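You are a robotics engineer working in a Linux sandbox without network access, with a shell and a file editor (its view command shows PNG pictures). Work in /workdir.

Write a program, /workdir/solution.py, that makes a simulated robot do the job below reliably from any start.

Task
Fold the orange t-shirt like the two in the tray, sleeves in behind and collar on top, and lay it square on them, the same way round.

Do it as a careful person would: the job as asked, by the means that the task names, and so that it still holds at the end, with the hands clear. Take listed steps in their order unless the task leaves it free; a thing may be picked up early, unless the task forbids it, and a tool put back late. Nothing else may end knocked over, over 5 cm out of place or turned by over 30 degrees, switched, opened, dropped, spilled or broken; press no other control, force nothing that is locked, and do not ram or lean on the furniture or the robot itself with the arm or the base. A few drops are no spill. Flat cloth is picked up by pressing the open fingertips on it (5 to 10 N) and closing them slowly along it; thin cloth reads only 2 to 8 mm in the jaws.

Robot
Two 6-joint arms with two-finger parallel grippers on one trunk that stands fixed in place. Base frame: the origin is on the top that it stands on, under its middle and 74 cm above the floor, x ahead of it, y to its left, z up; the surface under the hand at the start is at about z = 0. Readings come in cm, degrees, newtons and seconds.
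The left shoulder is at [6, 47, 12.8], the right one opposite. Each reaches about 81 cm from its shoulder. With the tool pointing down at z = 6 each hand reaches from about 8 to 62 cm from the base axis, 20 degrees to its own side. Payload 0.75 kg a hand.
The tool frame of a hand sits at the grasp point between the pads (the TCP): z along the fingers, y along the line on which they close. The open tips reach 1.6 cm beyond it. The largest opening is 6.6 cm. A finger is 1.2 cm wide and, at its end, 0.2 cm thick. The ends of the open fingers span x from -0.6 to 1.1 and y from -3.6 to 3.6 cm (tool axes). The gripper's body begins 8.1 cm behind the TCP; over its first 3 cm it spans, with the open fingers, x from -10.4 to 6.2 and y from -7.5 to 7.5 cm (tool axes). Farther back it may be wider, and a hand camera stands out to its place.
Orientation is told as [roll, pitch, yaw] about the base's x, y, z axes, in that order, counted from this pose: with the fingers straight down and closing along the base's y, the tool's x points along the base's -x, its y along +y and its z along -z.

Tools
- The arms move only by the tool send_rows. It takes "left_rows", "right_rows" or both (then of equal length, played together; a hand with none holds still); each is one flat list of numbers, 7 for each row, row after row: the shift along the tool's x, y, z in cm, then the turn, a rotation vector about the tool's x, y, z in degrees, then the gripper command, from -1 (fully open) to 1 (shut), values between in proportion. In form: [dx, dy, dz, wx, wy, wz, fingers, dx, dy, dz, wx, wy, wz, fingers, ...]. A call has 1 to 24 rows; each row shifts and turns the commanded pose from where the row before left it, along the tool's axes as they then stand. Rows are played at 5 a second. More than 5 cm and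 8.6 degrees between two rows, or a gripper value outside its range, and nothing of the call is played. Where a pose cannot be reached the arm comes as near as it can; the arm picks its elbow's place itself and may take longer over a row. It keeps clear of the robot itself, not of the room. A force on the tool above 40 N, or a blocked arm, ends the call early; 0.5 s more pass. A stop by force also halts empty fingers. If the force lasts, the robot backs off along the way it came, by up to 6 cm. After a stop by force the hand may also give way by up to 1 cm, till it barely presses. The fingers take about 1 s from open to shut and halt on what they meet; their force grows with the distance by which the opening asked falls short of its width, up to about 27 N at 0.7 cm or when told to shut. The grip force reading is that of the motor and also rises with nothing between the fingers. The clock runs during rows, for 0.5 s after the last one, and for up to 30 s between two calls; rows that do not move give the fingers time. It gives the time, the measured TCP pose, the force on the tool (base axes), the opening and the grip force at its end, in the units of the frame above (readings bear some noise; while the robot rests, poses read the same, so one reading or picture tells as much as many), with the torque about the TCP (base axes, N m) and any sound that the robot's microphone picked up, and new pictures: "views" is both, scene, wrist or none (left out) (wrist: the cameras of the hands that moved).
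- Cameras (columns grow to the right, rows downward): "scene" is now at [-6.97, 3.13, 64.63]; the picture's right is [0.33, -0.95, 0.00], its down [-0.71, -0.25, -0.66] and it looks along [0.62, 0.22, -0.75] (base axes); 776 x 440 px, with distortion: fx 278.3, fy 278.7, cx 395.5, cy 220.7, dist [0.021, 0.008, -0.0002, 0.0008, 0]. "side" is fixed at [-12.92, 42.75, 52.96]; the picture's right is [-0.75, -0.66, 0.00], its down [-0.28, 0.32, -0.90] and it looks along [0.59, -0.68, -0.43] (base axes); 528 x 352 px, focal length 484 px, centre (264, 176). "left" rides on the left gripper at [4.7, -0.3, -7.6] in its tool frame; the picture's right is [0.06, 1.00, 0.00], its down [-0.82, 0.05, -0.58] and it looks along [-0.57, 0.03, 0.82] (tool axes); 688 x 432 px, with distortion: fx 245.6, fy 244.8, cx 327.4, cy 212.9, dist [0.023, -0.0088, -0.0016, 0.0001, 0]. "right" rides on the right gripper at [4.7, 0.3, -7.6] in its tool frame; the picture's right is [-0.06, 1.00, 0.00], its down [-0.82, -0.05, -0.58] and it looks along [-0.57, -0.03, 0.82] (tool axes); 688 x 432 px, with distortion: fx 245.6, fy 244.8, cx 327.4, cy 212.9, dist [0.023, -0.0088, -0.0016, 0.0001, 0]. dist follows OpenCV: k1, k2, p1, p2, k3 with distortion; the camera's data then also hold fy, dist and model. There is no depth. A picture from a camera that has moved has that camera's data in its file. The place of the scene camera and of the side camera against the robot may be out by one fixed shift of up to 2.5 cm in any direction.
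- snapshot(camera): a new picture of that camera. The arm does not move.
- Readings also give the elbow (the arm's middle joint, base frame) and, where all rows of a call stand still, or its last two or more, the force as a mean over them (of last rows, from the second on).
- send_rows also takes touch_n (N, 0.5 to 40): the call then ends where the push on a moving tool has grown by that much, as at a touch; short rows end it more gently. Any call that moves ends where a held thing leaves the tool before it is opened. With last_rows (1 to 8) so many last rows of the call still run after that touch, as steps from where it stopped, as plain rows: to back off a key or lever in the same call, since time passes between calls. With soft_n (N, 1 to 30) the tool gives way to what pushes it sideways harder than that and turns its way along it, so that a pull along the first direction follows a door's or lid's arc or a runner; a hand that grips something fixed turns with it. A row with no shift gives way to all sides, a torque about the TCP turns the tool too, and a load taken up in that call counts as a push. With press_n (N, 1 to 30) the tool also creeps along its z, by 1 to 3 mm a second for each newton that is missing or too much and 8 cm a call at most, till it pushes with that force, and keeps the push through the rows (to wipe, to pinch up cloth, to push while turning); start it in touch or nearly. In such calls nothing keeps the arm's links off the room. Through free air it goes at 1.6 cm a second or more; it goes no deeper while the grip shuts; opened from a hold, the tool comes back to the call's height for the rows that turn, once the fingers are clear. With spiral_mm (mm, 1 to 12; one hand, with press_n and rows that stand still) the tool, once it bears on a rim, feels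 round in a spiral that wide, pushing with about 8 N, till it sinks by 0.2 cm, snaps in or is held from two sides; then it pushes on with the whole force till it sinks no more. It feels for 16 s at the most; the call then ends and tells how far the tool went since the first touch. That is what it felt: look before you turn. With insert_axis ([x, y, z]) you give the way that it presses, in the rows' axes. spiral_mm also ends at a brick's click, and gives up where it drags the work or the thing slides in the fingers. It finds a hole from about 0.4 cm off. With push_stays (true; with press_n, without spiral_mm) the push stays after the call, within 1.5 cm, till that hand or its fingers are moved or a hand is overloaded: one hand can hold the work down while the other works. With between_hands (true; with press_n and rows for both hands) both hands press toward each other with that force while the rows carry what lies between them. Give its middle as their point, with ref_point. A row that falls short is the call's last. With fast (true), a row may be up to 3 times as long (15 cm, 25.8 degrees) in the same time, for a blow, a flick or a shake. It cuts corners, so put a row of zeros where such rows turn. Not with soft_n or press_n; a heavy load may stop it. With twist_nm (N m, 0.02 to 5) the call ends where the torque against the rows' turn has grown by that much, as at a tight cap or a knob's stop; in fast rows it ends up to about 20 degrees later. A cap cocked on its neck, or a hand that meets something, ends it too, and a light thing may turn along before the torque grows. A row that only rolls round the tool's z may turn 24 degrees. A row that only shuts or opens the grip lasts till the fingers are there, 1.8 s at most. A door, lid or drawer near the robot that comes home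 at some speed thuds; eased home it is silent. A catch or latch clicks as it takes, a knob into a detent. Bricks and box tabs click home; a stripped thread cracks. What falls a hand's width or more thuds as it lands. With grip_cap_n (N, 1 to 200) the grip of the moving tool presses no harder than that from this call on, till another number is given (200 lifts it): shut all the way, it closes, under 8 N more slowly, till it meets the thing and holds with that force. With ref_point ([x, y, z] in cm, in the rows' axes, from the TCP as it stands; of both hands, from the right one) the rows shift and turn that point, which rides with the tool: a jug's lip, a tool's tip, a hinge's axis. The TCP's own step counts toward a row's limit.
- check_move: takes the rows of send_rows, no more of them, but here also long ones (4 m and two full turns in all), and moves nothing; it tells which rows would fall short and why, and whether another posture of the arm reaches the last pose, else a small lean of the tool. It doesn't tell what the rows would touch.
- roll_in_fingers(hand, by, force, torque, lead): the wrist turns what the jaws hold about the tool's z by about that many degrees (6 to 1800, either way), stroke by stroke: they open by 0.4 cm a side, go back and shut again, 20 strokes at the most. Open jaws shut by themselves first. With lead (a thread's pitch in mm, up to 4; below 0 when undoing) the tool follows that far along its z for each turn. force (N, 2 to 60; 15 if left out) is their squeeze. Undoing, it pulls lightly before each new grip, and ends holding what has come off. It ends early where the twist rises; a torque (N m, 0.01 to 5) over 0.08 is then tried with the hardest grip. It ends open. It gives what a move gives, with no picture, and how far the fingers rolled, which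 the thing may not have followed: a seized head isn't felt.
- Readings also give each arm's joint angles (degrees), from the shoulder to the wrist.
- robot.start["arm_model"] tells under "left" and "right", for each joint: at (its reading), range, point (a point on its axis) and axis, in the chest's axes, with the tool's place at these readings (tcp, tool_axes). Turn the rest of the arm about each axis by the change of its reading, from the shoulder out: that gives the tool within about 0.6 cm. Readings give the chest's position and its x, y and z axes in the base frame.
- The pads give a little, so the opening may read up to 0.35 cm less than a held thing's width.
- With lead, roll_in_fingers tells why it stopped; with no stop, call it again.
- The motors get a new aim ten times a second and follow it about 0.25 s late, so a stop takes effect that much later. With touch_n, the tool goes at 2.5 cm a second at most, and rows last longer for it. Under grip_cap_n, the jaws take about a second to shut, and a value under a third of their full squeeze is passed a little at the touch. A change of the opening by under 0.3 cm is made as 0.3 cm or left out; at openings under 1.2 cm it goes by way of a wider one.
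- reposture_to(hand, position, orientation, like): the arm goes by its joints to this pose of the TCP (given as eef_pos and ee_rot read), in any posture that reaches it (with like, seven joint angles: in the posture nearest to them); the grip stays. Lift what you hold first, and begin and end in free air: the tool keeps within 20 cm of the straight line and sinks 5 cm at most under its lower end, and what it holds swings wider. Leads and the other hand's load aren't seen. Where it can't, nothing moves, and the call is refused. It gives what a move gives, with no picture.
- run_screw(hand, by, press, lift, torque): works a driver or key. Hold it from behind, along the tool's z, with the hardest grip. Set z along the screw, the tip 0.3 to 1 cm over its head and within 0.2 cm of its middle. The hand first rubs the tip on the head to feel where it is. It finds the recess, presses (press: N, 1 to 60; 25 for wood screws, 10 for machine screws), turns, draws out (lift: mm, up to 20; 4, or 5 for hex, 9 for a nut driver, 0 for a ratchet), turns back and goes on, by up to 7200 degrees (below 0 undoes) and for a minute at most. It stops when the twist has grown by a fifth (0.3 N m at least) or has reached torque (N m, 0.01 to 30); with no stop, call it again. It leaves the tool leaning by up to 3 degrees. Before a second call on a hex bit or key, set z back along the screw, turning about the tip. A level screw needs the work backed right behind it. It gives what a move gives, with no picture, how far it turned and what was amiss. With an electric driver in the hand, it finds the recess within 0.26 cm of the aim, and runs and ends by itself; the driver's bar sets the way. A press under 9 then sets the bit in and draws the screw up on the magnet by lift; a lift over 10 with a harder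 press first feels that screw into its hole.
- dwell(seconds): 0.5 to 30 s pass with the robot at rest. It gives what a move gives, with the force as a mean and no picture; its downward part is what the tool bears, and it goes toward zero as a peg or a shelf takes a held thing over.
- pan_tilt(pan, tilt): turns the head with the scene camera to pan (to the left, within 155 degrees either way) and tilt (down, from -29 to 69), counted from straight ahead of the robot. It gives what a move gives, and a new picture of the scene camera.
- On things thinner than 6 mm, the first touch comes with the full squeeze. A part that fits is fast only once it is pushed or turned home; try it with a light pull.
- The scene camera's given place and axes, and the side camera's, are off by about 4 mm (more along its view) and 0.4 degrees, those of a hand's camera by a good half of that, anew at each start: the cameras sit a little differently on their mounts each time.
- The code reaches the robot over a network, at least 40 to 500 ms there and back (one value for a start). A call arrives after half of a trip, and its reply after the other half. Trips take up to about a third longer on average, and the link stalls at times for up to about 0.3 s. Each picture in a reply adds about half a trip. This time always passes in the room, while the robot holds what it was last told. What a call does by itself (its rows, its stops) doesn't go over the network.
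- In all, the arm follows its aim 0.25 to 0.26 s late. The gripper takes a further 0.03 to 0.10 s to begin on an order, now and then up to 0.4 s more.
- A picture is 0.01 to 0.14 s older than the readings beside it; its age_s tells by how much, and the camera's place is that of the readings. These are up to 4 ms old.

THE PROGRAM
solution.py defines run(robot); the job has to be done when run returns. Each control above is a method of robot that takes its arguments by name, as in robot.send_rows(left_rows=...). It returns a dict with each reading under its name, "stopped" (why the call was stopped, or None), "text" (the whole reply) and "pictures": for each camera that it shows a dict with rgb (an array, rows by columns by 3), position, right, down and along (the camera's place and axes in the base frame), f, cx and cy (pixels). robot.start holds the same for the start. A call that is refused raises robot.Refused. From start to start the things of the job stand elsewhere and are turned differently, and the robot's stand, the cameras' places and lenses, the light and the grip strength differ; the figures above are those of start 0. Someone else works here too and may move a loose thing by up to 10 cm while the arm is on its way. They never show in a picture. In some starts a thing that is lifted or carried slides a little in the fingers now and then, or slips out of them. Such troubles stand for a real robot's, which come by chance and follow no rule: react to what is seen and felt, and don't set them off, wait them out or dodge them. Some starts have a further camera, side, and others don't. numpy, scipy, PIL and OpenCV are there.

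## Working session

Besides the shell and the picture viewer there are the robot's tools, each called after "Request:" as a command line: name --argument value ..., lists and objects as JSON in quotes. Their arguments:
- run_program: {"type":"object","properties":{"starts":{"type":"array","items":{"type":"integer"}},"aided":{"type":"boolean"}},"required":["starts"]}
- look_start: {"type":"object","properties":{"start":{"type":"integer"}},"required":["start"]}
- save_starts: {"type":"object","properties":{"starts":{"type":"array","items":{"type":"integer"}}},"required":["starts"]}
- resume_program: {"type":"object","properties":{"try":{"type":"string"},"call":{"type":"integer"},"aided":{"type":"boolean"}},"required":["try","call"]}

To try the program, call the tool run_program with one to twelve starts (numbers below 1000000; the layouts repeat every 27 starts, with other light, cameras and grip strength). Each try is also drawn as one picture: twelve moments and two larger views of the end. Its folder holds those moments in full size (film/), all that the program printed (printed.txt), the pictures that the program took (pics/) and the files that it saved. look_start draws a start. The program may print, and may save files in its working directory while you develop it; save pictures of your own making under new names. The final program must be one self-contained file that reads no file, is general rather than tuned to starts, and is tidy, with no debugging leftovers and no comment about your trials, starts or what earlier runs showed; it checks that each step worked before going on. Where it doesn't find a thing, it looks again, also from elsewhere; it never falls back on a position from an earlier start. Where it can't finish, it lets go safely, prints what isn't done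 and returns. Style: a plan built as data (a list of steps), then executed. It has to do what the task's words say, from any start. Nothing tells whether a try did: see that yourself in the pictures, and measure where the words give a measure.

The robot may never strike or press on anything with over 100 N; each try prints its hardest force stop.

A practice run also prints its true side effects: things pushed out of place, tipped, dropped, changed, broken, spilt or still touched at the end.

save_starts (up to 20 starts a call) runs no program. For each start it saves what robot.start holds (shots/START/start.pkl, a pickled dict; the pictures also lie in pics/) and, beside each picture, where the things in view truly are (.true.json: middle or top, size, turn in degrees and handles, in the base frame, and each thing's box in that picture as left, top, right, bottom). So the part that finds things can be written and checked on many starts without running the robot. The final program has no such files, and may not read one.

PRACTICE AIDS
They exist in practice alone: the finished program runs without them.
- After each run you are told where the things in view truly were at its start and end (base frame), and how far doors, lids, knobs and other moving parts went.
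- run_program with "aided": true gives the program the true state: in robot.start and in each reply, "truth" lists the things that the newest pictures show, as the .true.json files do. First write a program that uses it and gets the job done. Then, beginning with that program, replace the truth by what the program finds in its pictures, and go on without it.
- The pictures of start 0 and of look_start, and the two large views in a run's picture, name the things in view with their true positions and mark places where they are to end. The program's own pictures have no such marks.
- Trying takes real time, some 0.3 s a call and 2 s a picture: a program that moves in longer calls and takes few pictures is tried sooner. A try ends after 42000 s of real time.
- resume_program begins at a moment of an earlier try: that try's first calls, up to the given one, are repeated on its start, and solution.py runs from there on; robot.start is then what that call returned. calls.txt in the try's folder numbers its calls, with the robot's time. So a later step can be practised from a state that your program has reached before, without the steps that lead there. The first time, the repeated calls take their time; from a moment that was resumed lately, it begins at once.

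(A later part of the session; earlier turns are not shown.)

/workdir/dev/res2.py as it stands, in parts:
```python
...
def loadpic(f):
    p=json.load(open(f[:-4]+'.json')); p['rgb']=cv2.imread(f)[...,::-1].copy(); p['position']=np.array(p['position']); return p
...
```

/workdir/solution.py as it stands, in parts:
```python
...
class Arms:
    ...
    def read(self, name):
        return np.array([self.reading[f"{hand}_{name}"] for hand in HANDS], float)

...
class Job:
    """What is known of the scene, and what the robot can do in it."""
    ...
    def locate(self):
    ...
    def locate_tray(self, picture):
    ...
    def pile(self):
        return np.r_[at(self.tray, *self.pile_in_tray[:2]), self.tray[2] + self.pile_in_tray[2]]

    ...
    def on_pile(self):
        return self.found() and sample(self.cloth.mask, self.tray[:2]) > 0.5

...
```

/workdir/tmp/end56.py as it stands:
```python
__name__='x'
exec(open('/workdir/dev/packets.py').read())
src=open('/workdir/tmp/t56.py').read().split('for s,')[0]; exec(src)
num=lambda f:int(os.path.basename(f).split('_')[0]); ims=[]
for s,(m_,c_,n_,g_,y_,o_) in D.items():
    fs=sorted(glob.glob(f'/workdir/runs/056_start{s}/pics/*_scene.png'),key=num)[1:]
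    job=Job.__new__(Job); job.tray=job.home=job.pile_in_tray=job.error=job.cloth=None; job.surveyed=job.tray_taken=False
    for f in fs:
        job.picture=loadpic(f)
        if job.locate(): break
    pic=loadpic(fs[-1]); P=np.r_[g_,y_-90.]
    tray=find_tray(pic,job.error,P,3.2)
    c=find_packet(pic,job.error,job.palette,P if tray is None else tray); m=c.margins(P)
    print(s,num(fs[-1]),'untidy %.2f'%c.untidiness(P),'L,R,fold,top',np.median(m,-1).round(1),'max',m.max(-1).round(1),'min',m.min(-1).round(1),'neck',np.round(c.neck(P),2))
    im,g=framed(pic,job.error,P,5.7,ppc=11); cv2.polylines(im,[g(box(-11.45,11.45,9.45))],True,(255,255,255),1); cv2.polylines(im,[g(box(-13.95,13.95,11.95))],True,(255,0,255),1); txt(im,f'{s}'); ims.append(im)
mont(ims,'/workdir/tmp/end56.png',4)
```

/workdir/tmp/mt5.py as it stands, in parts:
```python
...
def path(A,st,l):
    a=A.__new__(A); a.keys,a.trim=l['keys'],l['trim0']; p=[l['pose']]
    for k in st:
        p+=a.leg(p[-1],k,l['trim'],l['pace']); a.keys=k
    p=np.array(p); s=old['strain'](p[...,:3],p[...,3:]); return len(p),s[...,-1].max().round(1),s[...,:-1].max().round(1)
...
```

Request:
run_program --starts '[514,517,512,516,526,521,527,529,531,533,535,537]' --aided false

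```text
start 514: the program ran to its end; ended at 217 s after 84 calls; force stops 0; side effects: none; picture: runs/057_start514/film.png
truly, at the start (base frame, cm): orange t-shirt middle [26.5, -2.3, 3.4], its own corners (two of the hem, then the upper outer ends) [[27.7, 2.6, 0.1], [28.3, -4.1, 0.1], [30.4, -10.9, 0.1], [21.9, 4.2, 0.1]], the middle of its top edge [28.0, -5.2, 6.2], 18% lying open; folded green t-shirt middle [33.9, 35.4, 3.5], turned 93.0 degrees; folded blue t-shirt middle [32.7, 34.4, 1.4], turned 90.0 degrees; ironing tray middle [34.6, 35.0, 0.7], turned 92.0 degrees
truly, at the end (base frame, cm): orange t-shirt middle [35.4, 34.4, 5.9], its own corners (two of the hem, then the upper outer ends) [[29.0, 28.9, 5.6], [29.1, 34.1, 5.1], [33.3, 30.4, 4.6], [32.8, 34.9, 6.4]], the middle of its top edge [23.9, 32.3, 4.7], 29% lying open; folded green t-shirt middle [33.7, 34.1, 3.5], turned 97.0 degrees; folded blue t-shirt middle [32.6, 33.0, 1.4], turned 94.0 degrees; ironing tray middle [34.4, 33.7, 0.7], turned 96.0 degrees
The shirt lies folded on the pile, and the tray is in its place.

start 517: the program ran to its end; ended at 171 s after 69 calls; force stops 0; side effects: none; picture: runs/057_start517/film.png
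truly, at the start (base frame, cm): orange t-shirt middle [32.2, 1.9, 3.4], its own corners (two of the hem, then the upper outer ends) [[34.0, 6.6, 0.1], [33.9, -0.1, 0.1], [35.1, -7.1, 0.1], [28.4, 8.9, 0.1]], the middle of its top edge [33.4, -1.2, 6.2], 18% lying open; folded green t-shirt middle [33.0, 36.9, 3.5], turned 100.0 degrees; folded blue t-shirt middle [31.9, 35.8, 1.4], turned 98.0 degrees; ironing tray middle [33.7, 36.6, 0.7], turned 99.0 degrees
truly, at the end (base frame, cm): orange t-shirt middle [34.4, 37.4, 5.8], its own corners (two of the hem, then the upper outer ends) [[26.6, 34.1, 5.1], [26.0, 37.1, 4.7], [35.3, 34.0, 4.7], [32.2, 39.4, 5.7]], the middle of its top edge [22.9, 35.7, 4.7], 28% lying open; folded green t-shirt middle [33.6, 37.0, 3.5], turned 102.0 degrees; folded blue t-shirt middle [32.6, 35.8, 1.4], turned 99.0 degrees; ironing tray middle [34.4, 36.6, 0.7], turned 101.0 degrees
The shirt lies folded on the pile, and the tray is in its place.

start 512: the program ran to its end; ended at 928 s after 396 calls; force stops 0; side effects: none; picture: runs/057_start512/film.png
truly, at the start (base frame, cm): orange t-shirt middle [15.1, 15.2, 3.4], its own corners (two of the hem, then the upper outer ends) [[11.4, 11.8, 0.1], [14.5, 17.7, 0.1], [16.5, 24.5, 0.1], [15.4, 7.2, 0.1]], the middle of its top edge [15.4, 18.5, 6.2], 18% lying open; folded green t-shirt middle [8.0, -23.8, 3.5], turned -92.0 degrees; folded blue t-shirt middle [9.0, -23.4, 1.4], turned -94.0 degrees; ironing tray middle [7.3, -23.3, 0.7], turned -93.0 degrees
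truly, at the end (base frame, cm): orange t-shirt middle [7.3, -23.9, 5.8], its own corners (two of the hem, then the upper outer ends) [[15.4, -22.7, 4.7], [14.6, -27.3, 5.2], [9.1, -21.4, 6.3], [8.3, -24.1, 4.9]], the middle of its top edge [18.8, -23.8, 5.2], 28% lying open; folded green t-shirt middle [8.2, -23.1, 3.5], turned -95.0 degrees; folded blue t-shirt middle [9.2, -23.0, 1.4], turned -97.0 degrees; ironing tray middle [7.3, -23.7, 0.7], turned -94.0 degrees
Setback while trying to draw the tray within reach of both hands: a hand fell short of its place
Setback while trying to have the middle of the table free: a hand fell short of its place
Setback while trying to have the middle of the table free: a hand fell short of its place
Setback while trying to put the tray back: a hand has no hold on the tray
Setback while trying to put the tray back: a hand fell short of its place
The shirt lies folded on the pile, and the tray is in its place.

start 516: the program ran to its end; ended at 279 s after 109 calls; force stops 0; side effects: none; picture: runs/057_start516/film.png
truly, at the start (base frame, cm): orange t-shirt middle [7.7, -22.7, 3.4], its own corners (two of the hem, then the upper outer ends) [[11.5, -19.4, 0.1], [8.3, -25.2, 0.1], [6.1, -32.0, 0.1], [7.5, -14.8, 0.1]], the middle of its top edge [7.4, -26.0, 6.2], 18% lying open
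truly, at the end (base frame, cm): orange t-shirt middle [28.9, 8.0, 5.7], its own corners (two of the hem, then the upper outer ends) [[21.2, 11.1, 5.1], [29.3, 15.0, 5.9], [23.6, 11.3, 5.4], [29.5, 12.6, 4.7]], the middle of its top edge [21.9, 17.9, 4.7], 31% lying open; folded green t-shirt middle [27.8, 8.7, 3.5], turned 33.0 degrees
Setback while trying to spread the shirt, front up: a hand has no hold on the shirt
The shirt lies folded on the pile, and the tray is in its place.

start 526: the program ran to its end; ended at 682 s after 300 calls; force stops 0; side effects: none; picture: runs/057_start526/film.png
truly, at the start (base frame, cm): orange t-shirt middle [37.4, -10.7, 3.4], its own corners (two of the hem, then the upper outer ends) [[33.8, -7.2, 0.1], [39.9, -9.9, 0.1], [46.8, -11.6, 0.1], [29.5, -11.4, 0.1]], the middle of its top edge [40.7, -10.8, 6.2], 18% lying open; folded green t-shirt middle [13.1, 22.6, 3.5], turned 136.0 degrees; folded blue t-shirt middle [12.7, 21.5, 1.4], turned 134.0 degrees; ironing tray middle [14.0, 22.7, 0.7], turned 135.0 degrees
truly, at the end (base frame, cm): orange t-shirt middle [14.4, 22.9, 5.8], its own corners (two of the hem, then the upper outer ends) [[11.0, 15.7, 4.7], [10.0, 18.6, 4.9], [14.1, 22.9, 5.4], [9.4, 23.5, 6.2]], the middle of its top edge [5.9, 14.2, 4.7], 30% lying open; folded green t-shirt middle [13.9, 21.8, 3.5], turned 137.0 degrees; folded blue t-shirt middle [13.5, 20.7, 1.4], turned 135.0 degrees; ironing tray middle [14.6, 21.8, 0.7], turned 135.0 degrees
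The shirt lies folded on the pile, and the tray is in its place.

start 521: the program ran to its end; ended at 245 s after 98 calls; force stops 0; side effects: none; picture: runs/057_start521/film.png
truly, at the start (base frame, cm): orange t-shirt middle [26.8, -15.5, 3.4], its own corners (two of the hem, then the upper outer ends) [[28.5, -10.7, 0.1], [28.6, -17.4, 0.1], [30.0, -24.4, 0.1], [22.8, -8.6, 0.1]], the middle of its top edge [28.2, -18.5, 6.2], 18% lying open; folded green t-shirt middle [35.6, 29.0, 3.5], turned 108.0 degrees; folded blue t-shirt middle [34.8, 28.3, 1.4], turned 106.0 degrees; ironing tray middle [36.4, 28.8, 0.7], turned 107.0 degrees
truly, at the end (base frame, cm): orange t-shirt middle [37.0, 28.3, 5.8], its own corners (two of the hem, then the upper outer ends) [[30.9, 23.6, 5.9], [29.9, 24.7, 4.7], [37.0, 22.7, 4.7], [36.2, 29.3, 6.2]], the middle of its top edge [26.1, 25.9, 4.7], 27% lying open; folded green t-shirt middle [35.7, 28.5, 3.5], turned 106.0 degrees; folded blue t-shirt middle [34.7, 27.6, 1.4], turned 103.0 degrees; ironing tray middle [36.3, 28.2, 0.7], turned 105.0 degrees
The shirt lies folded on the pile, and the tray is in its place.

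start 527: the program ran to its end; ended at 191 s after 67 calls; force stops 0; side effects: none; picture: runs/057_start527/film.png
truly, at the start (base frame, cm): orange t-shirt middle [29.4, -11.2, 3.4], its own corners (two of the hem, then the upper outer ends) [[32.0, -7.0, 0.1], [30.7, -13.5, 0.1], [30.5, -20.6, 0.1], [27.0, -3.6, 0.1]], the middle of its top edge [30.0, -14.5, 6.2], 18% lying open; folded green t-shirt middle [29.8, 31.5, 3.5], turned 107.0 degrees; folded blue t-shirt middle [28.9, 30.2, 1.4], turned 105.0 degrees; ironing tray middle [30.6, 31.2, 0.7], turned 106.0 degrees
truly, at the end (base frame, cm): orange t-shirt middle [32.1, 31.5, 5.7], its own corners (two of the hem, then the upper outer ends) [[24.1, 27.9, 5.4], [22.7, 31.2, 4.8], [32.2, 28.6, 4.7], [29.1, 34.2, 5.7]], the middle of its top edge [21.5, 28.0, 4.7], 28% lying open; folded green t-shirt middle [31.0, 30.9, 3.5], turned 108.0 degrees; folded blue t-shirt middle [30.0, 29.7, 1.4], turned 105.0 degrees; ironing tray middle [31.7, 30.6, 0.7], turned 107.0 degrees
The shirt lies folded on the pile, and the tray is in its place.

start 529: the program ran to its end; ended at 252 s after 89 calls; force stops 0; side effects: none; picture: runs/057_start529/film.png
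truly, at the start (base frame, cm): orange t-shirt middle [29.7, 3.9, 3.4], its own corners (two of the hem, then the upper outer ends) [[32.6, 8.0, 0.1], [30.9, 1.6, 0.1], [30.4, -5.5, 0.1], [27.7, 11.6, 0.1]], the middle of its top edge [30.2, 0.6, 6.2], 18% lying open; folded green t-shirt middle [35.5, 38.5, 3.5], turned 95.0 degrees; folded blue t-shirt middle [34.5, 38.0, 1.4], turned 92.0 degrees; ironing tray middle [36.2, 38.0, 0.7], turned 93.0 degrees
truly, at the end (base frame, cm): orange t-shirt middle [37.7, 39.5, 5.6], its own corners (two of the hem, then the upper outer ends) [[26.9, 35.1, 5.0], [31.2, 40.8, 4.7], [37.0, 36.5, 4.7], [36.9, 44.0, 5.5]], the middle of its top edge [26.1, 37.0, 5.1], 28% lying open; folded green t-shirt middle [35.8, 39.1, 3.5], turned 90.0 degrees; folded blue t-shirt middle [34.8, 39.0, 1.4], turned 88.0 degrees; ironing tray middle [36.4, 38.7, 0.7], turned 89.0 degrees
The shirt lies folded on the pile, and the tray is in its place.

start 531: the program ran to its end; ended at 191 s after 71 calls; force stops 0; side effects: none; picture: runs/057_start531/film.png
truly, at the start (base frame, cm): orange t-shirt middle [38.4, 5.5, 3.4], its own corners (two of the hem, then the upper outer ends) [[41.4, 9.5, 0.1], [39.6, 3.2, 0.1], [38.8, -3.9, 0.1], [36.7, 13.3, 0.1]], the middle of its top edge [38.8, 2.2, 6.2], 18% lying open; folded green t-shirt middle [46.4, 38.9, 3.5], turned 73.0 degrees; folded blue t-shirt middle [45.4, 39.2, 1.4], turned 71.0 degrees; ironing tray middle [46.9, 38.2, 0.7], turned 72.0 degrees
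truly, at the end (base frame, cm): orange t-shirt middle [45.3, 39.1, 5.8], its own corners (two of the hem, then the upper outer ends) [[38.5, 38.6, 5.8], [41.0, 40.7, 4.7], [45.9, 35.4, 5.3], [42.6, 44.4, 5.5]], the middle of its top edge [34.7, 44.1, 4.7], 28% lying open; folded green t-shirt middle [44.5, 39.7, 3.5], turned 70.0 degrees; folded blue t-shirt middle [43.5, 39.9, 1.4], turned 68.0 degrees; ironing tray middle [44.9, 39.1, 0.7], turned 69.0 degrees
The shirt lies folded on the pile, and the tray is in its place.

start 533: the program ran to its end; ended at 185 s after 67 calls; force stops 0; side effects: none; picture: runs/057_start533/film.png
truly, at the start (base frame, cm): orange t-shirt middle [26.4, -1.1, 3.4], its own corners (two of the hem, then the upper outer ends) [[26.6, 3.9, 0.1], [28.7, -2.4, 0.1], [32.0, -8.6, 0.1], [20.6, 4.3, 0.1]], the middle of its top edge [28.6, -3.6, 6.2], 18% lying open; folded green t-shirt middle [35.1, 37.6, 3.5], turned 80.0 degrees; folded blue t-shirt middle [34.2, 38.0, 1.4], turned 78.0 degrees; ironing tray middle [35.7, 37.0, 0.7], turned 79.0 degrees
truly, at the end (base frame, cm): orange t-shirt middle [37.3, 38.2, 5.7], its own corners (two of the hem, then the upper outer ends) [[27.8, 38.7, 5.6], [30.4, 42.7, 4.7], [38.1, 35.6, 5.3], [35.7, 43.4, 5.5]], the middle of its top edge [26.1, 40.8, 5.1], 29% lying open; folded green t-shirt middle [35.9, 38.4, 3.5], turned 76.0 degrees; folded blue t-shirt middle [34.9, 38.7, 1.4], turned 74.0 degrees; ironing tray middle [36.3, 37.9, 0.7], turned 75.0 degrees
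The shirt lies folded on the pile, and the tray is in its place.

start 535: the program ran to its end; ended at 185 s after 66 calls; force stops 0; side effects: none; picture: runs/057_start535/film.png
truly, at the start (base frame, cm): orange t-shirt middle [30.0, -5.0, 3.4], its own corners (two of the hem, then the upper outer ends) [[33.8, -1.7, 0.1], [30.7, -7.6, 0.1], [28.5, -14.3, 0.1], [29.9, 2.9, 0.1]], the middle of its top edge [29.7, -8.3, 6.2], 18% lying open; folded green t-shirt middle [37.9, 32.7, 3.5], turned 100.0 degrees; folded blue t-shirt middle [36.8, 31.7, 1.4], turned 97.0 degrees; ironing tray middle [38.7, 32.4, 0.7], turned 99.0 degrees
truly, at the end (base frame, cm): orange t-shirt middle [38.6, 33.3, 5.8], its own corners (two of the hem, then the upper outer ends) [[28.6, 25.1, 4.8], [30.2, 33.1, 5.2], [38.1, 31.2, 4.8], [36.7, 35.2, 6.3]], the middle of its top edge [28.2, 32.2, 5.1], 28% lying open; folded green t-shirt middle [38.5, 32.8, 3.5], turned 99.0 degrees; folded blue t-shirt middle [37.4, 31.6, 1.4], turned 97.0 degrees; ironing tray middle [39.3, 32.4, 0.7], turned 98.0 degrees
The shirt lies folded on the pile, and the tray is in its place.

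start 537: the program ran to its end; ended at 191 s after 72 calls; force stops 0; side effects: none; picture: runs/057_start537/film.png
truly, at the start (base frame, cm): orange t-shirt middle [35.6, 0.0, 3.4], its own corners (two of the hem, then the upper outer ends) [[36.2, 5.0, 0.1], [37.7, -1.5, 0.1], [40.6, -8.0, 0.1], [30.3, 5.8, 0.1]], the middle of its top edge [37.6, -2.7, 6.2], 18% lying open; folded green t-shirt middle [36.5, 41.3, 3.5], turned 106.0 degrees; folded blue t-shirt middle [35.5, 40.0, 1.4], turned 103.0 degrees; ironing tray middle [37.2, 41.0, 0.7], turned 104.0 degrees
truly, at the end (base frame, cm): orange t-shirt middle [37.3, 40.9, 5.8], its own corners (two of the hem, then the upper outer ends) [[34.0, 34.4, 6.2], [30.3, 39.4, 4.7], [38.9, 40.1, 4.7], [31.9, 39.9, 6.2]], the middle of its top edge [26.0, 38.4, 4.7], 29% lying open; folded green t-shirt middle [36.4, 40.5, 3.5], turned 107.0 degrees; folded blue t-shirt middle [35.5, 39.2, 1.4], turned 104.0 degrees; ironing tray middle [37.1, 40.2, 0.7], turned 105.0 degrees
The shirt lies folded on the pile, and the tray is in its place.
```

```bash
cd /workdir && cat > tmp/t57.py <<'E'
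import numpy as np
D={514:([35.4,34.4],[[29.0,28.9],[29.1,34.1],[33.3,30.4],[32.8,34.9]],[23.9,32.3],[33.7,34.1],97,29),
517:([34.4,37.4],[[26.6,34.1],[26.0,37.1],[35.3,34.0],[32.2,39.4]],[22.9,35.7],[33.6,37.0],102,28),
512:([7.3,-23.9],[[15.4,-22.7],[14.6,-27.3],[9.1,-21.4],[8.3,-24.1]],[18.8,-23.8],[8.2,-23.1],-95,28),
516:([28.9,8.0],[[21.2,11.1],[29.3,15.0],[23.6,11.3],[29.5,12.6]],[21.9,17.9],[27.8,8.7],33,31),
526:([14.4,22.9],[[11.0,15.7],[10.0,18.6],[14.1,22.9],[9.4,23.5]],[5.9,14.2],[13.9,21.8],137,30),
521:([37.0,28.3],[[30.9,23.6],[29.9,24.7],[37.0,22.7],[36.2,29.3]],[26.1,25.9],[35.7,28.5],106,27),
527:([32.1,31.5],[[24.1,27.9],[22.7,31.2],[32.2,28.6],[29.1,34.2]],[21.5,28.0],[31.0,30.9],108,28),
529:([37.7,39.5],[[26.9,35.1],[31.2,40.8],[37.0,36.5],[36.9,44.0]],[26.1,37.0],[35.8,39.1],90,28),
531:([45.3,39.1],[[38.5,38.6],[41.0,40.7],[45.9,35.4],[42.6,44.4]],[34.7,44.1],[44.5,39.7],70,28),
533:([37.3,38.2],[[27.8,38.7],[30.4,42.7],[38.1,35.6],[35.7,43.4]],[26.1,40.8],[35.9,38.4],76,29),
535:([38.6,33.3],[[28.6,25.1],[30.2,33.1],[38.1,31.2],[36.7,35.2]],[28.2,32.2],[38.5,32.8],99,28),
537:([37.3,40.9],[[34.0,34.4],[30.3,39.4],[38.9,40.1],[31.9,39.9]],[26.0,38.4],[36.4,40.5],107,29)}
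for s,(m,c,n,g,y,o) in D.items():
    a=np.radians(y-90); R=np.array([[np.cos(a),np.sin(a)],[-np.sin(a),np.cos(a)]]); L=lambda p:((np.array(p)-g)@R.T).round(1)
    print(s,'middle',L(m),'neck',L(n),'corners',L(c).tolist(),o)
E
python3 tmp/t57.py; sed 's/t56/t57/; s/056_/057_/; s/end56/end57/' tmp/end56.py > tmp/end57.py; python3 tmp/end57.py; echo; timeout 400 python3 dev/seen.py 057
```

```text
514 middle [1.7 0.1] neck [-9.9 -0.6] corners [[-5.3, -4.6], [-4.6, 0.6], [-0.8, -3.6], [-0.8, 0.9]] 29
517 middle [0.9 0.2] neck [-10.7   1. ] corners [[-7.4, -1.4], [-7.4, 1.7], [1.0, -3.3], [-0.9, 2.6]] 28
512 middle [0.8 0.9] neck [-10.6  -0.2] corners [[-7.1, -1.0], [-6.7, 3.6], [-0.7, -1.8], [-0.2, 1.0]] 28
516 middle [1.2 0.5] neck [-10.9   0.1] corners [[-5.6, -4.2], [-4.5, 4.7], [-4.5, -2.1], [-2.3, 3.5]] 31
526 middle [1.1 0.4] neck [-11.    0.7] corners [[-6.4, -2.0], [-5.0, 0.7], [0.9, 0.6], [-1.8, 4.5]] 30
521 middle [ 1.2 -0.6] neck [-9.9  0.1] corners [[-6.0, -3.4], [-6.6, -2.1], [-0.3, -5.9], [0.7, 0.6]] 27
527 middle [1.2 0.2] neck [-9.9  0.2] corners [[-7.5, -0.7], [-7.8, 2.9], [0.4, -2.6], [-0.8, 3.7]] 28
529 middle [1.9 0.4] neck [-9.7 -2.1] corners [[-8.9, -4.0], [-4.6, 1.7], [1.2, -2.6], [1.1, 4.9]] 28
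531 middle [ 1.  -0.3] neck [-10.7   0.8] corners [[-5.3, -3.1], [-3.6, -0.3], [2.8, -3.6], [-3.4, 3.8]] 28
533 middle [1.4 0.1] neck [-10.1  -0. ] corners [[-7.9, -1.7], [-6.4, 2.8], [2.8, -2.2], [-1.4, 4.8]] 29
535 middle [0.2 0.5] neck [-10.3   1. ] corners [[-11.0, -6.1], [-8.2, 1.6], [-0.6, -1.5], [-1.4, 2.7]] 28
537 middle [1.  0.1] neck [-10.6   1. ] corners [[-4.1, -5.1], [-6.2, 0.7], [2.3, -1.1], [-4.5, 0.7]] 29
514 98 untidy 0.52 L,R,fold,top [ 0.2 -0.1  1.1 -0.1] max [0.5 0.2 2.  0.7] min [ 0.1 -0.5  0.5 -0.5] neck [-0.5   0.21]
517 82 untidy 0.83 L,R,fold,top [ 0.7 -0.8 -0.6  0.8] max [1.  0.2 1.2 1.4] min [ 0.4 -1.1 -1.  -1. ] neck [0.5  0.28]
512 418 untidy 0.58 L,R,fold,top [ 0.7 -1.1 -0.8  0.2] max [ 1.6 -0.8 -0.1  0.6] min [ 0.2 -2.  -1.3 -0.9] neck [0.25 0.34]
516 129 untidy 0.78 L,R,fold,top [ 1.1 -0.   0.4  1.2] max [2.  0.2 1.1 1.8] min [ 0.2 -0.4 -0.4 -0.3] neck [0.25 0.3 ]
526 322 untidy 0.55 L,R,fold,top [ 0.5 -0.1 -0.1  1.1] max [ 0.6 -0.   0.7  1.3] min [-0.4 -0.3 -0.6 -0.3] neck [0.5  0.38]
521 114 untidy 0.73 L,R,fold,top [-1.4  0.2  0.5  0.2] max [-1.3  1.4  2.4  0.7] min [-1.6 -0.   0.2 -1.6] neck [0.75 0.41]
527 81 untidy 0.40 L,R,fold,top [ 0.2 -0.3  0.4  0. ] max [ 0.5 -0.1  1.2  0.2] min [-0.1 -0.8 -0.1 -0.7] neck [0.25 0.18]
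529 104 untidy 0.80 L,R,fold,top [ 0.7 -0.1 -1.  -0.3] max [ 2.  -0.1  0.2  0.7] min [-0.  -0.1 -1.3 -1.7] neck [-1.75  0.28]
531 85 untidy 0.57 L,R,fold,top [ 1.4 -0.3 -0.8  0.4] max [ 2.4 -0.  -0.4  1.5] min [ 1.  -0.9 -1.  -1.2] neck [1.25 0.28]
533 80 untidy 0.52 L,R,fold,top [ 0.7 -0.  -0.8 -0.3] max [ 1.1  0.6 -0.3  0.1] min [ 0.5 -0.3 -1.3 -1. ] neck [0.25 0.23]
535 79 untidy 0.87 L,R,fold,top [ 1.  -0.4 -1.  -0. ] max [ 1.1 -0.3  0.9  0.4] min [-0.1 -0.6 -2.1 -0.5] neck [0.75 0.16]
537 85 untidy 0.99 L,R,fold,top [ 0.4 -0.3 -0.1  0.6] max [0.7 0.5 1.2 1.2] min [ 0.2 -0.9 -0.5 -2. ] neck [1.25 0.28]

512 99 untidy 4.19 L,R,fold,top [-3.1  1.2 -0.  -1.1] max [-0.1  2.4  1.5  0.2] min [ -3.5   0.6  -1.8 -11. ] neck [-2.75  0.3 ]
512 278 untidy 1.79 L,R,fold,top [ 0.2  0.7 -1.6  2.1] max [0.5 1.1 2.1 3.3] min [-0.3 -0.6 -3.3  1.1] neck [0.75 0.51]
512 379 untidy 1.02 L,R,fold,top [-0.   1.5 -0.5  1. ] max [ 0.5  1.9 -0.3  2.2] min [-1.3  0.4 -0.9 -0.1] neck [-2.25  0.22]
512 407 untidy 1.82 L,R,fold,top [-2.9  4.2  0.9 -3.7] max [-2.1  5.4  1.1 -0.1] min [-3.   3.2 -1.  -4.5] neck [-4.    0.75]
514 90 untidy 0.66 L,R,fold,top [ 0.4  0.5  0.7 -0.2] max [0.5 0.9 1.7 0.7] min [ 0.1 -0.  -0.3 -0.6] neck [-0.5   0.21]
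516 122 untidy 0.63 L,R,fold,top [0.7 0.1 0.4 0.9] max [1.7 0.4 0.6 1.7] min [-0.1 -0.1 -0.5  0.1] neck [0.25 0.16]
517 71 untidy 0.59 L,R,fold,top [ 1.1 -0.3 -0.5  0.4] max [ 1.7 -0.   0.7  1.3] min [ 0.2 -0.5 -1.1 -0.8] neck [1.25 0.17]
521 98 untidy 0.85 L,R,fold,top [ 1.5  0.1  0.6 -0.2] max [1.7 0.4 0.9 0.1] min [ 0.5 -0.5 -1.4 -1.5] neck [0.5  0.29]
521 114 untidy 0.75 L,R,fold,top [-1.9  0.9  0.9 -0. ] max [-1.8  1.7  2.6  0.3] min [-2.   0.6  0.5 -1.5] neck [0.5 0.4]
526 105 untidy 1.02 L,R,fold,top [ 0.2  0.5 -0.   0.3] max [0.7 0.7 1.1 1. ] min [-1.  -0.5 -1.  -2. ] neck [2.25 0.38]
526 313 untidy 0.50 L,R,fold,top [ 0.7 -0.6  0.4  0.4] max [ 1.  -0.3  1.   0.7] min [ 0.1 -0.8 -0.  -1. ] neck [0.5  0.33]
527 72 untidy 0.38 L,R,fold,top [ 0.2 -0.   0.5 -0.5] max [ 0.4 -0.   1.4 -0.2] min [-0.4 -0.   0.1 -1. ] neck [0.25 0.2 ]
529 96 untidy 0.63 L,R,fold,top [-0.   0.4 -1.4 -0.2] max [ 0.4  2.  -0.8  0.1] min [-0.4 -1.  -2.6 -1.4] neck [1.   0.33]
531 77 untidy 1.00 L,R,fold,top [ 0.4  0.1 -2.   1.1] max [ 1.4  0.4 -1.4  2.1] min [-0.1 -0.1 -2.9  0.2] neck [0.75 0.27]
533 71 untidy 0.39 L,R,fold,top [ 0.6  0.1 -0.5  0.5] max [ 1.   0.6 -0.3  0.7] min [ 0.2 -0.4 -0.8 -0.5] neck [0.25 0.24]
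535 70 untidy 0.70 L,R,fold,top [ 0.1  0.6 -1.5 -0.1] max [0.5 0.7 0.2 0.5] min [-1.5  0.5 -1.9 -0.5] neck [0.5  0.17]
537 77 untidy 0.63 L,R,fold,top [ 0.5  0.4 -0.3  0.3] max [0.7 1.1 0.9 0.9] min [-0.  -0.6 -0.8 -1.3] neck [1.   0.21]
```

View /workdir/tmp/end57.png

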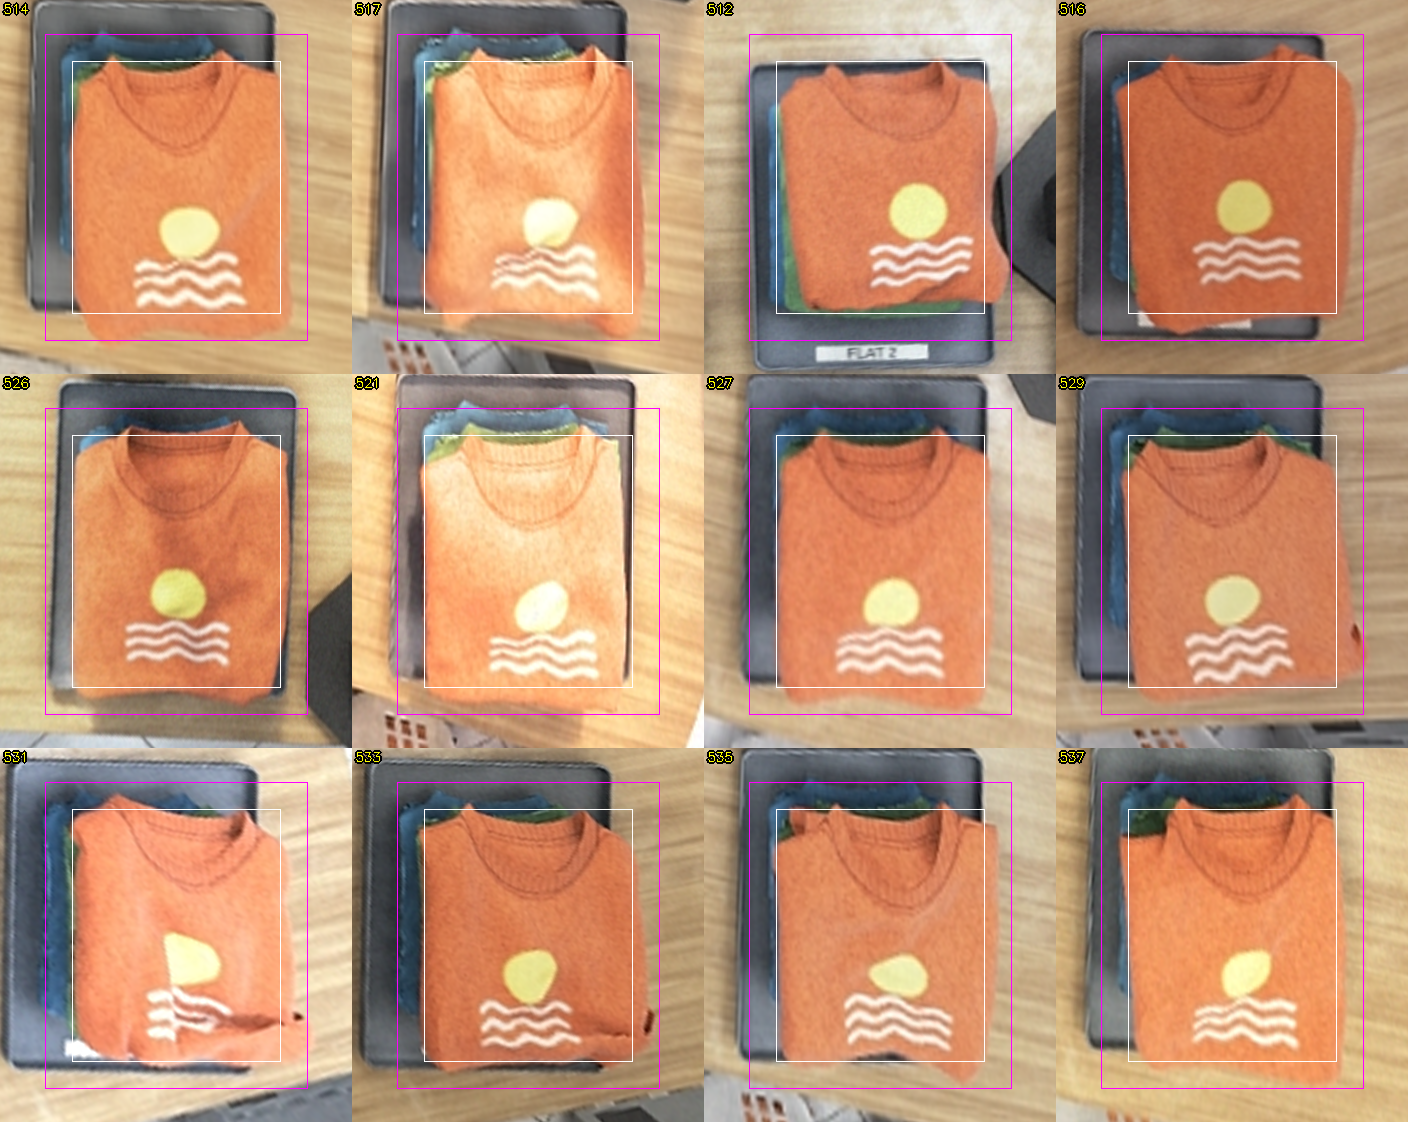

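View /workdir/tmp/m.png

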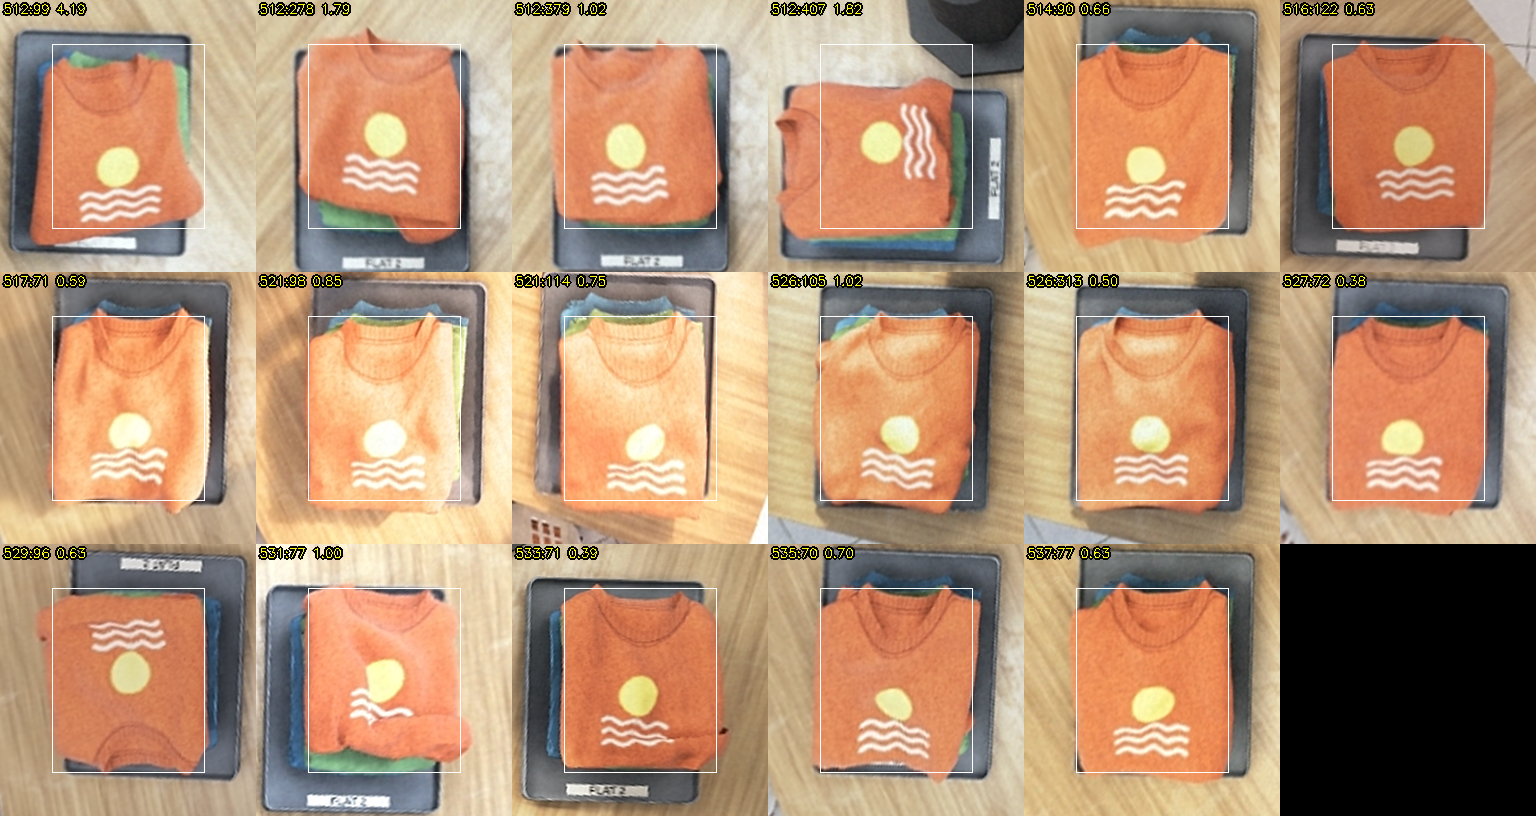

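```bash
cd /workdir && for s in 531 533 529; do ls runs/057_start$s/pics | grep scene.png | cut -d_ -f1 | tr '\n' ' '; ls runs/057_start$s/film | tr '\n' ' '; echo; done; cat > tmp/rg.py <<'E'
import cv2,glob,os,numpy as np
rows=[]
for s in (531,533,529):
    fs=sorted(glob.glob(f'/workdir/runs/057_start{s}/pics/*_scene.png'))[-7:-2]; r=[]
    for f in fs:
        im=cv2.resize(cv2.imread(f)[110:310,230:530],None,fx=1.15,fy=1.15,interpolation=cv2.INTER_CUBIC) if len(r)<1 else cv2.resize(cv2.imread(f)[140:280,220:400],(296,230),interpolation=cv2.INTER_CUBIC)
        cv2.putText(im,f'{s}:'+os.path.basename(f)[:3],(3,13),0,.45,(0,0,0),1); r.append(im)
    rows.append(np.hstack(r))
cv2.imwrite('/workdir/tmp/rg.png',np.vstack(rows))
E
python3 tmp/rg.py; cat runs/057_start531/calls.txt | sed -n 36,71p | tr '\n' ';'
```

```text
000 002 003 014 015 024 025 034 035 045 046 055 061 067 077 078 085 00_0s.png 01_14s.png 02_33s.png 03_46s.png 04_65s.png 05_84s.png 06_100s.png 07_118s.png 08_136s.png 09_150s.png 10_176s.png 11_191s.png 
000 002 003 012 013 023 024 033 034 042 043 054 060 071 072 080 00_0s.png 01_17s.png 02_29s.png 03_48s.png 04_68s.png 05_83s.png 06_104s.png 07_116s.png 08_139s.png 09_160s.png 10_169s.png 11_185s.png 
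000 002 003 012 013 022 023 033 034 043 044 053 054 062 063 071 072 080 086 096 097 104 00_0s.png 01_16s.png 02_42s.png 03_57s.png 04_76s.png 05_102s.png 06_123s.png 07_150s.png 08_172s.png 09_197s.png 10_232s.png 11_252s.png 
36 97.5 s send_rows;37 100.3 s send_rows;38 104.8 s send_rows;39 106.6 s send_rows;40 109.1 s send_rows;41 111.9 s send_rows;42 115.2 s send_rows;43 118.3 s send_rows;44 121.7 s send_rows;45 122.8 s send_rows;46 126.4 s send_rows;47 128.9 s send_rows;48 131.9 s send_rows;49 135.2 s send_rows;50 136.3 s send_rows;51 139.9 s send_rows;52 142.5 s send_rows;53 145.4 s send_rows;54 148.6 s send_rows;55 149.6 s send_rows;56 152.0 s send_rows;57 153.5 s send_rows;58 156.1 s send_rows;59 157.4 s send_rows;60 160.0 s send_rows;61 161.4 s send_rows;62 163.5 s send_rows;63 164.8 s send_rows;64 168.5 s send_rows;65 176.2 s send_rows;66 178.2 s send_rows;67 179.7 s send_rows;68 184.7 s send_rows;69 185.9 s send_rows;70 187.5 s send_rows;71 190.2 s send_rows;
```

View /workdir/tmp/rg.png

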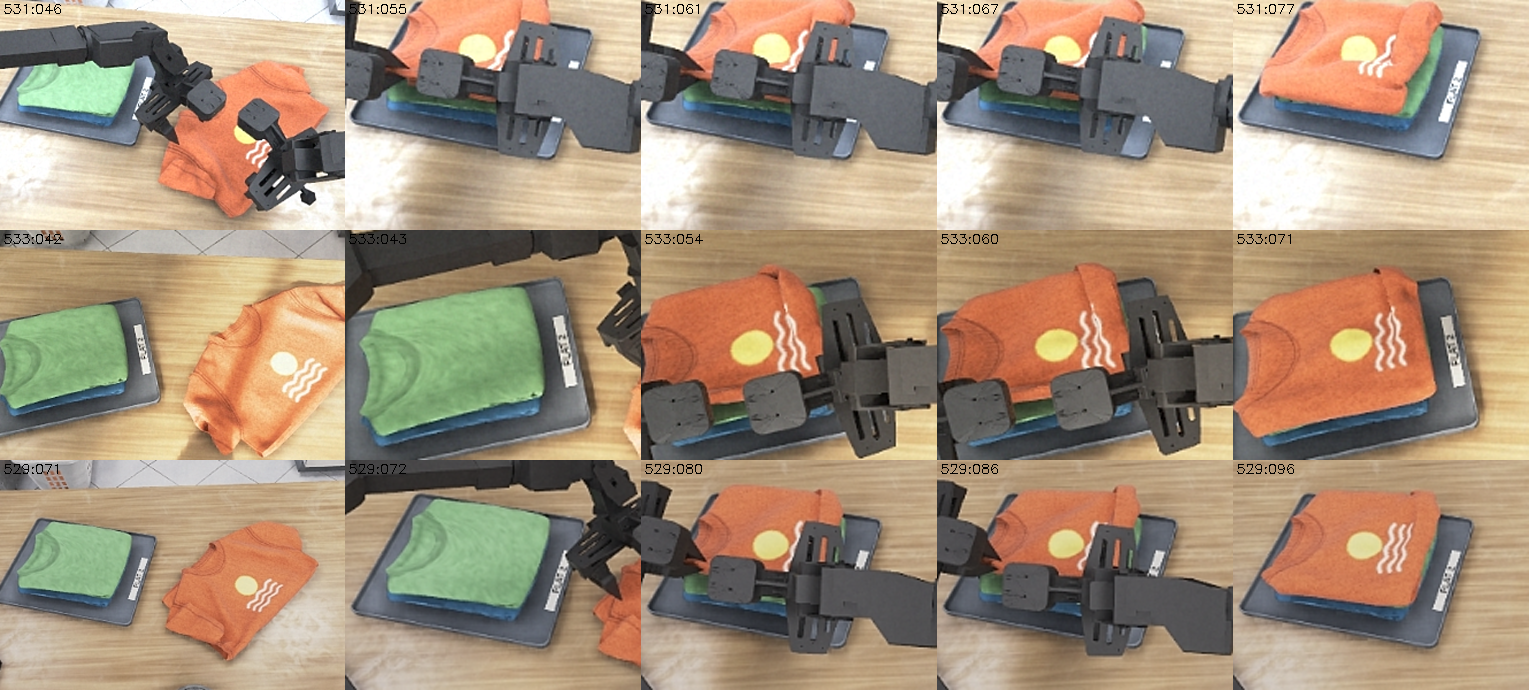

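```bash
cd /workdir && md5sum solution.py && cp solution.py tmp/solution_057.py && cat tmp/cr.py; cat > tmp/pk.py <<'E'
__name__='x'
exec(open('/workdir/dev/packets.py').read())
num=lambda f:int(os.path.basename(f).split('_')[0]); out=[]
for d in sorted(sum([glob.glob(f'/workdir/runs/{r}_start*') for r in sys.argv[2:]],[])):
    s=d.split('start')[1]; fs=sorted(glob.glob(d+'/pics/*_scene.png'),key=num)[1:]
    job=Job.__new__(Job); job.tray=job.home=job.pile_in_tray=job.error=job.cloth=None; job.surveyed=job.tray_taken=False
    for f in fs:
        job.picture=loadpic(f)
        if job.locate(): break
    job.tray_taken=True; nums=[num(f) for f in fs]
    for i,f in enumerate(fs):
        n=num(f)
        if i<2 or n+1 not in nums or nums[i-1]-1 in nums or nums[i-1]-2 in nums: continue
        for back in range(i-1,0,-1):
            if nums[back]+1 in nums: break
        job.picture=loadpic(fs[back]); job.tray=None; job.locate_tray(job.picture)
        if job.tray is None: continue
        job.picture=loadpic(f); job.locate()
        if job.on_pile(): out.append(dict(s=s,n=n,f=f,error=job.error,palette=job.palette.__dict__.copy(),tray=job.tray,pile=job.pile()))
pickle.dump(out,open(sys.argv[1],'wb')); print(len(out))
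E
export OMP_NUM_THREADS=1; (timeout 400 python3 tmp/pk.py tmp/pk1.pkl 044 045 051 & timeout 400 python3 tmp/pk.py tmp/pk2.pkl 054 056 057; wait)
```

```text
ff98b7ae4d8b41b8db8b795220ae3eb8  solution.py
__name__='x'
exec(open('/workdir/dev/packets.py').read())
L=pickle.load(open('/workdir/tmp/lays.pkl','rb')); out=[]
for o in L:
    pal=Palette.__new__(Palette); vars(pal).update(o['pal']); P=o['pile']; pic=loadpic(o['after'])
    c=find_packet(pic,o['err'],pal,o['tray'])
    if c is None: continue
    image=from_above(pic,o['err'],PILE_TOP+(1+0.07*local(o['tray'],MAP)[...,0].clip(-11,11)))
    lp=local(P,MAP); fr=c.frame if c.frame is not None else np.r_[at(P,-11.4),P[2]]; ls=local(fr,MAP)
    plain=(depth_in(c.mask)>1.0)&(norm(ls-(1.5,0))>7.8)&(norm(ls-(SUN_V,0))>3.8)&(off_box(np.r_[at(fr,WAVES_V),fr[2]],MAP,(3,5.3))>0.6)
    g=np.log(image[...,1]+5); mb=lambda s:blur(g*plain,s)/(blur(plain,s)+1e-4)
    dog=(mb(1.0)-mb(0.3))*plain
    score=np.sort(dog[plain])[-40]
    rect=cv2.minAreaRect(c.cells.astype(np.float32)); fill=c.area/((rect[1][0]+CELL)*(rect[1][1]+CELL))
    im,gg=framed(pic,o['err'],P,5.9,half=(15,13),ppc=6)
    txt(im,f"{o['s']} u{c.untidiness(P):.2f} c{score:.3f}"); txt(im,f"f{fill:.2f} a{wrap(4*(rect[2]-P[2]))/4:.0f} {max(rect[1]):.1f}x{min(rect[1]):.1f}",13)
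    out.append((score,im))
out.sort(key=lambda x:-x[0]); mont([x[1] for x in out],'/workdir/tmp/m.png',10)
42
47
```

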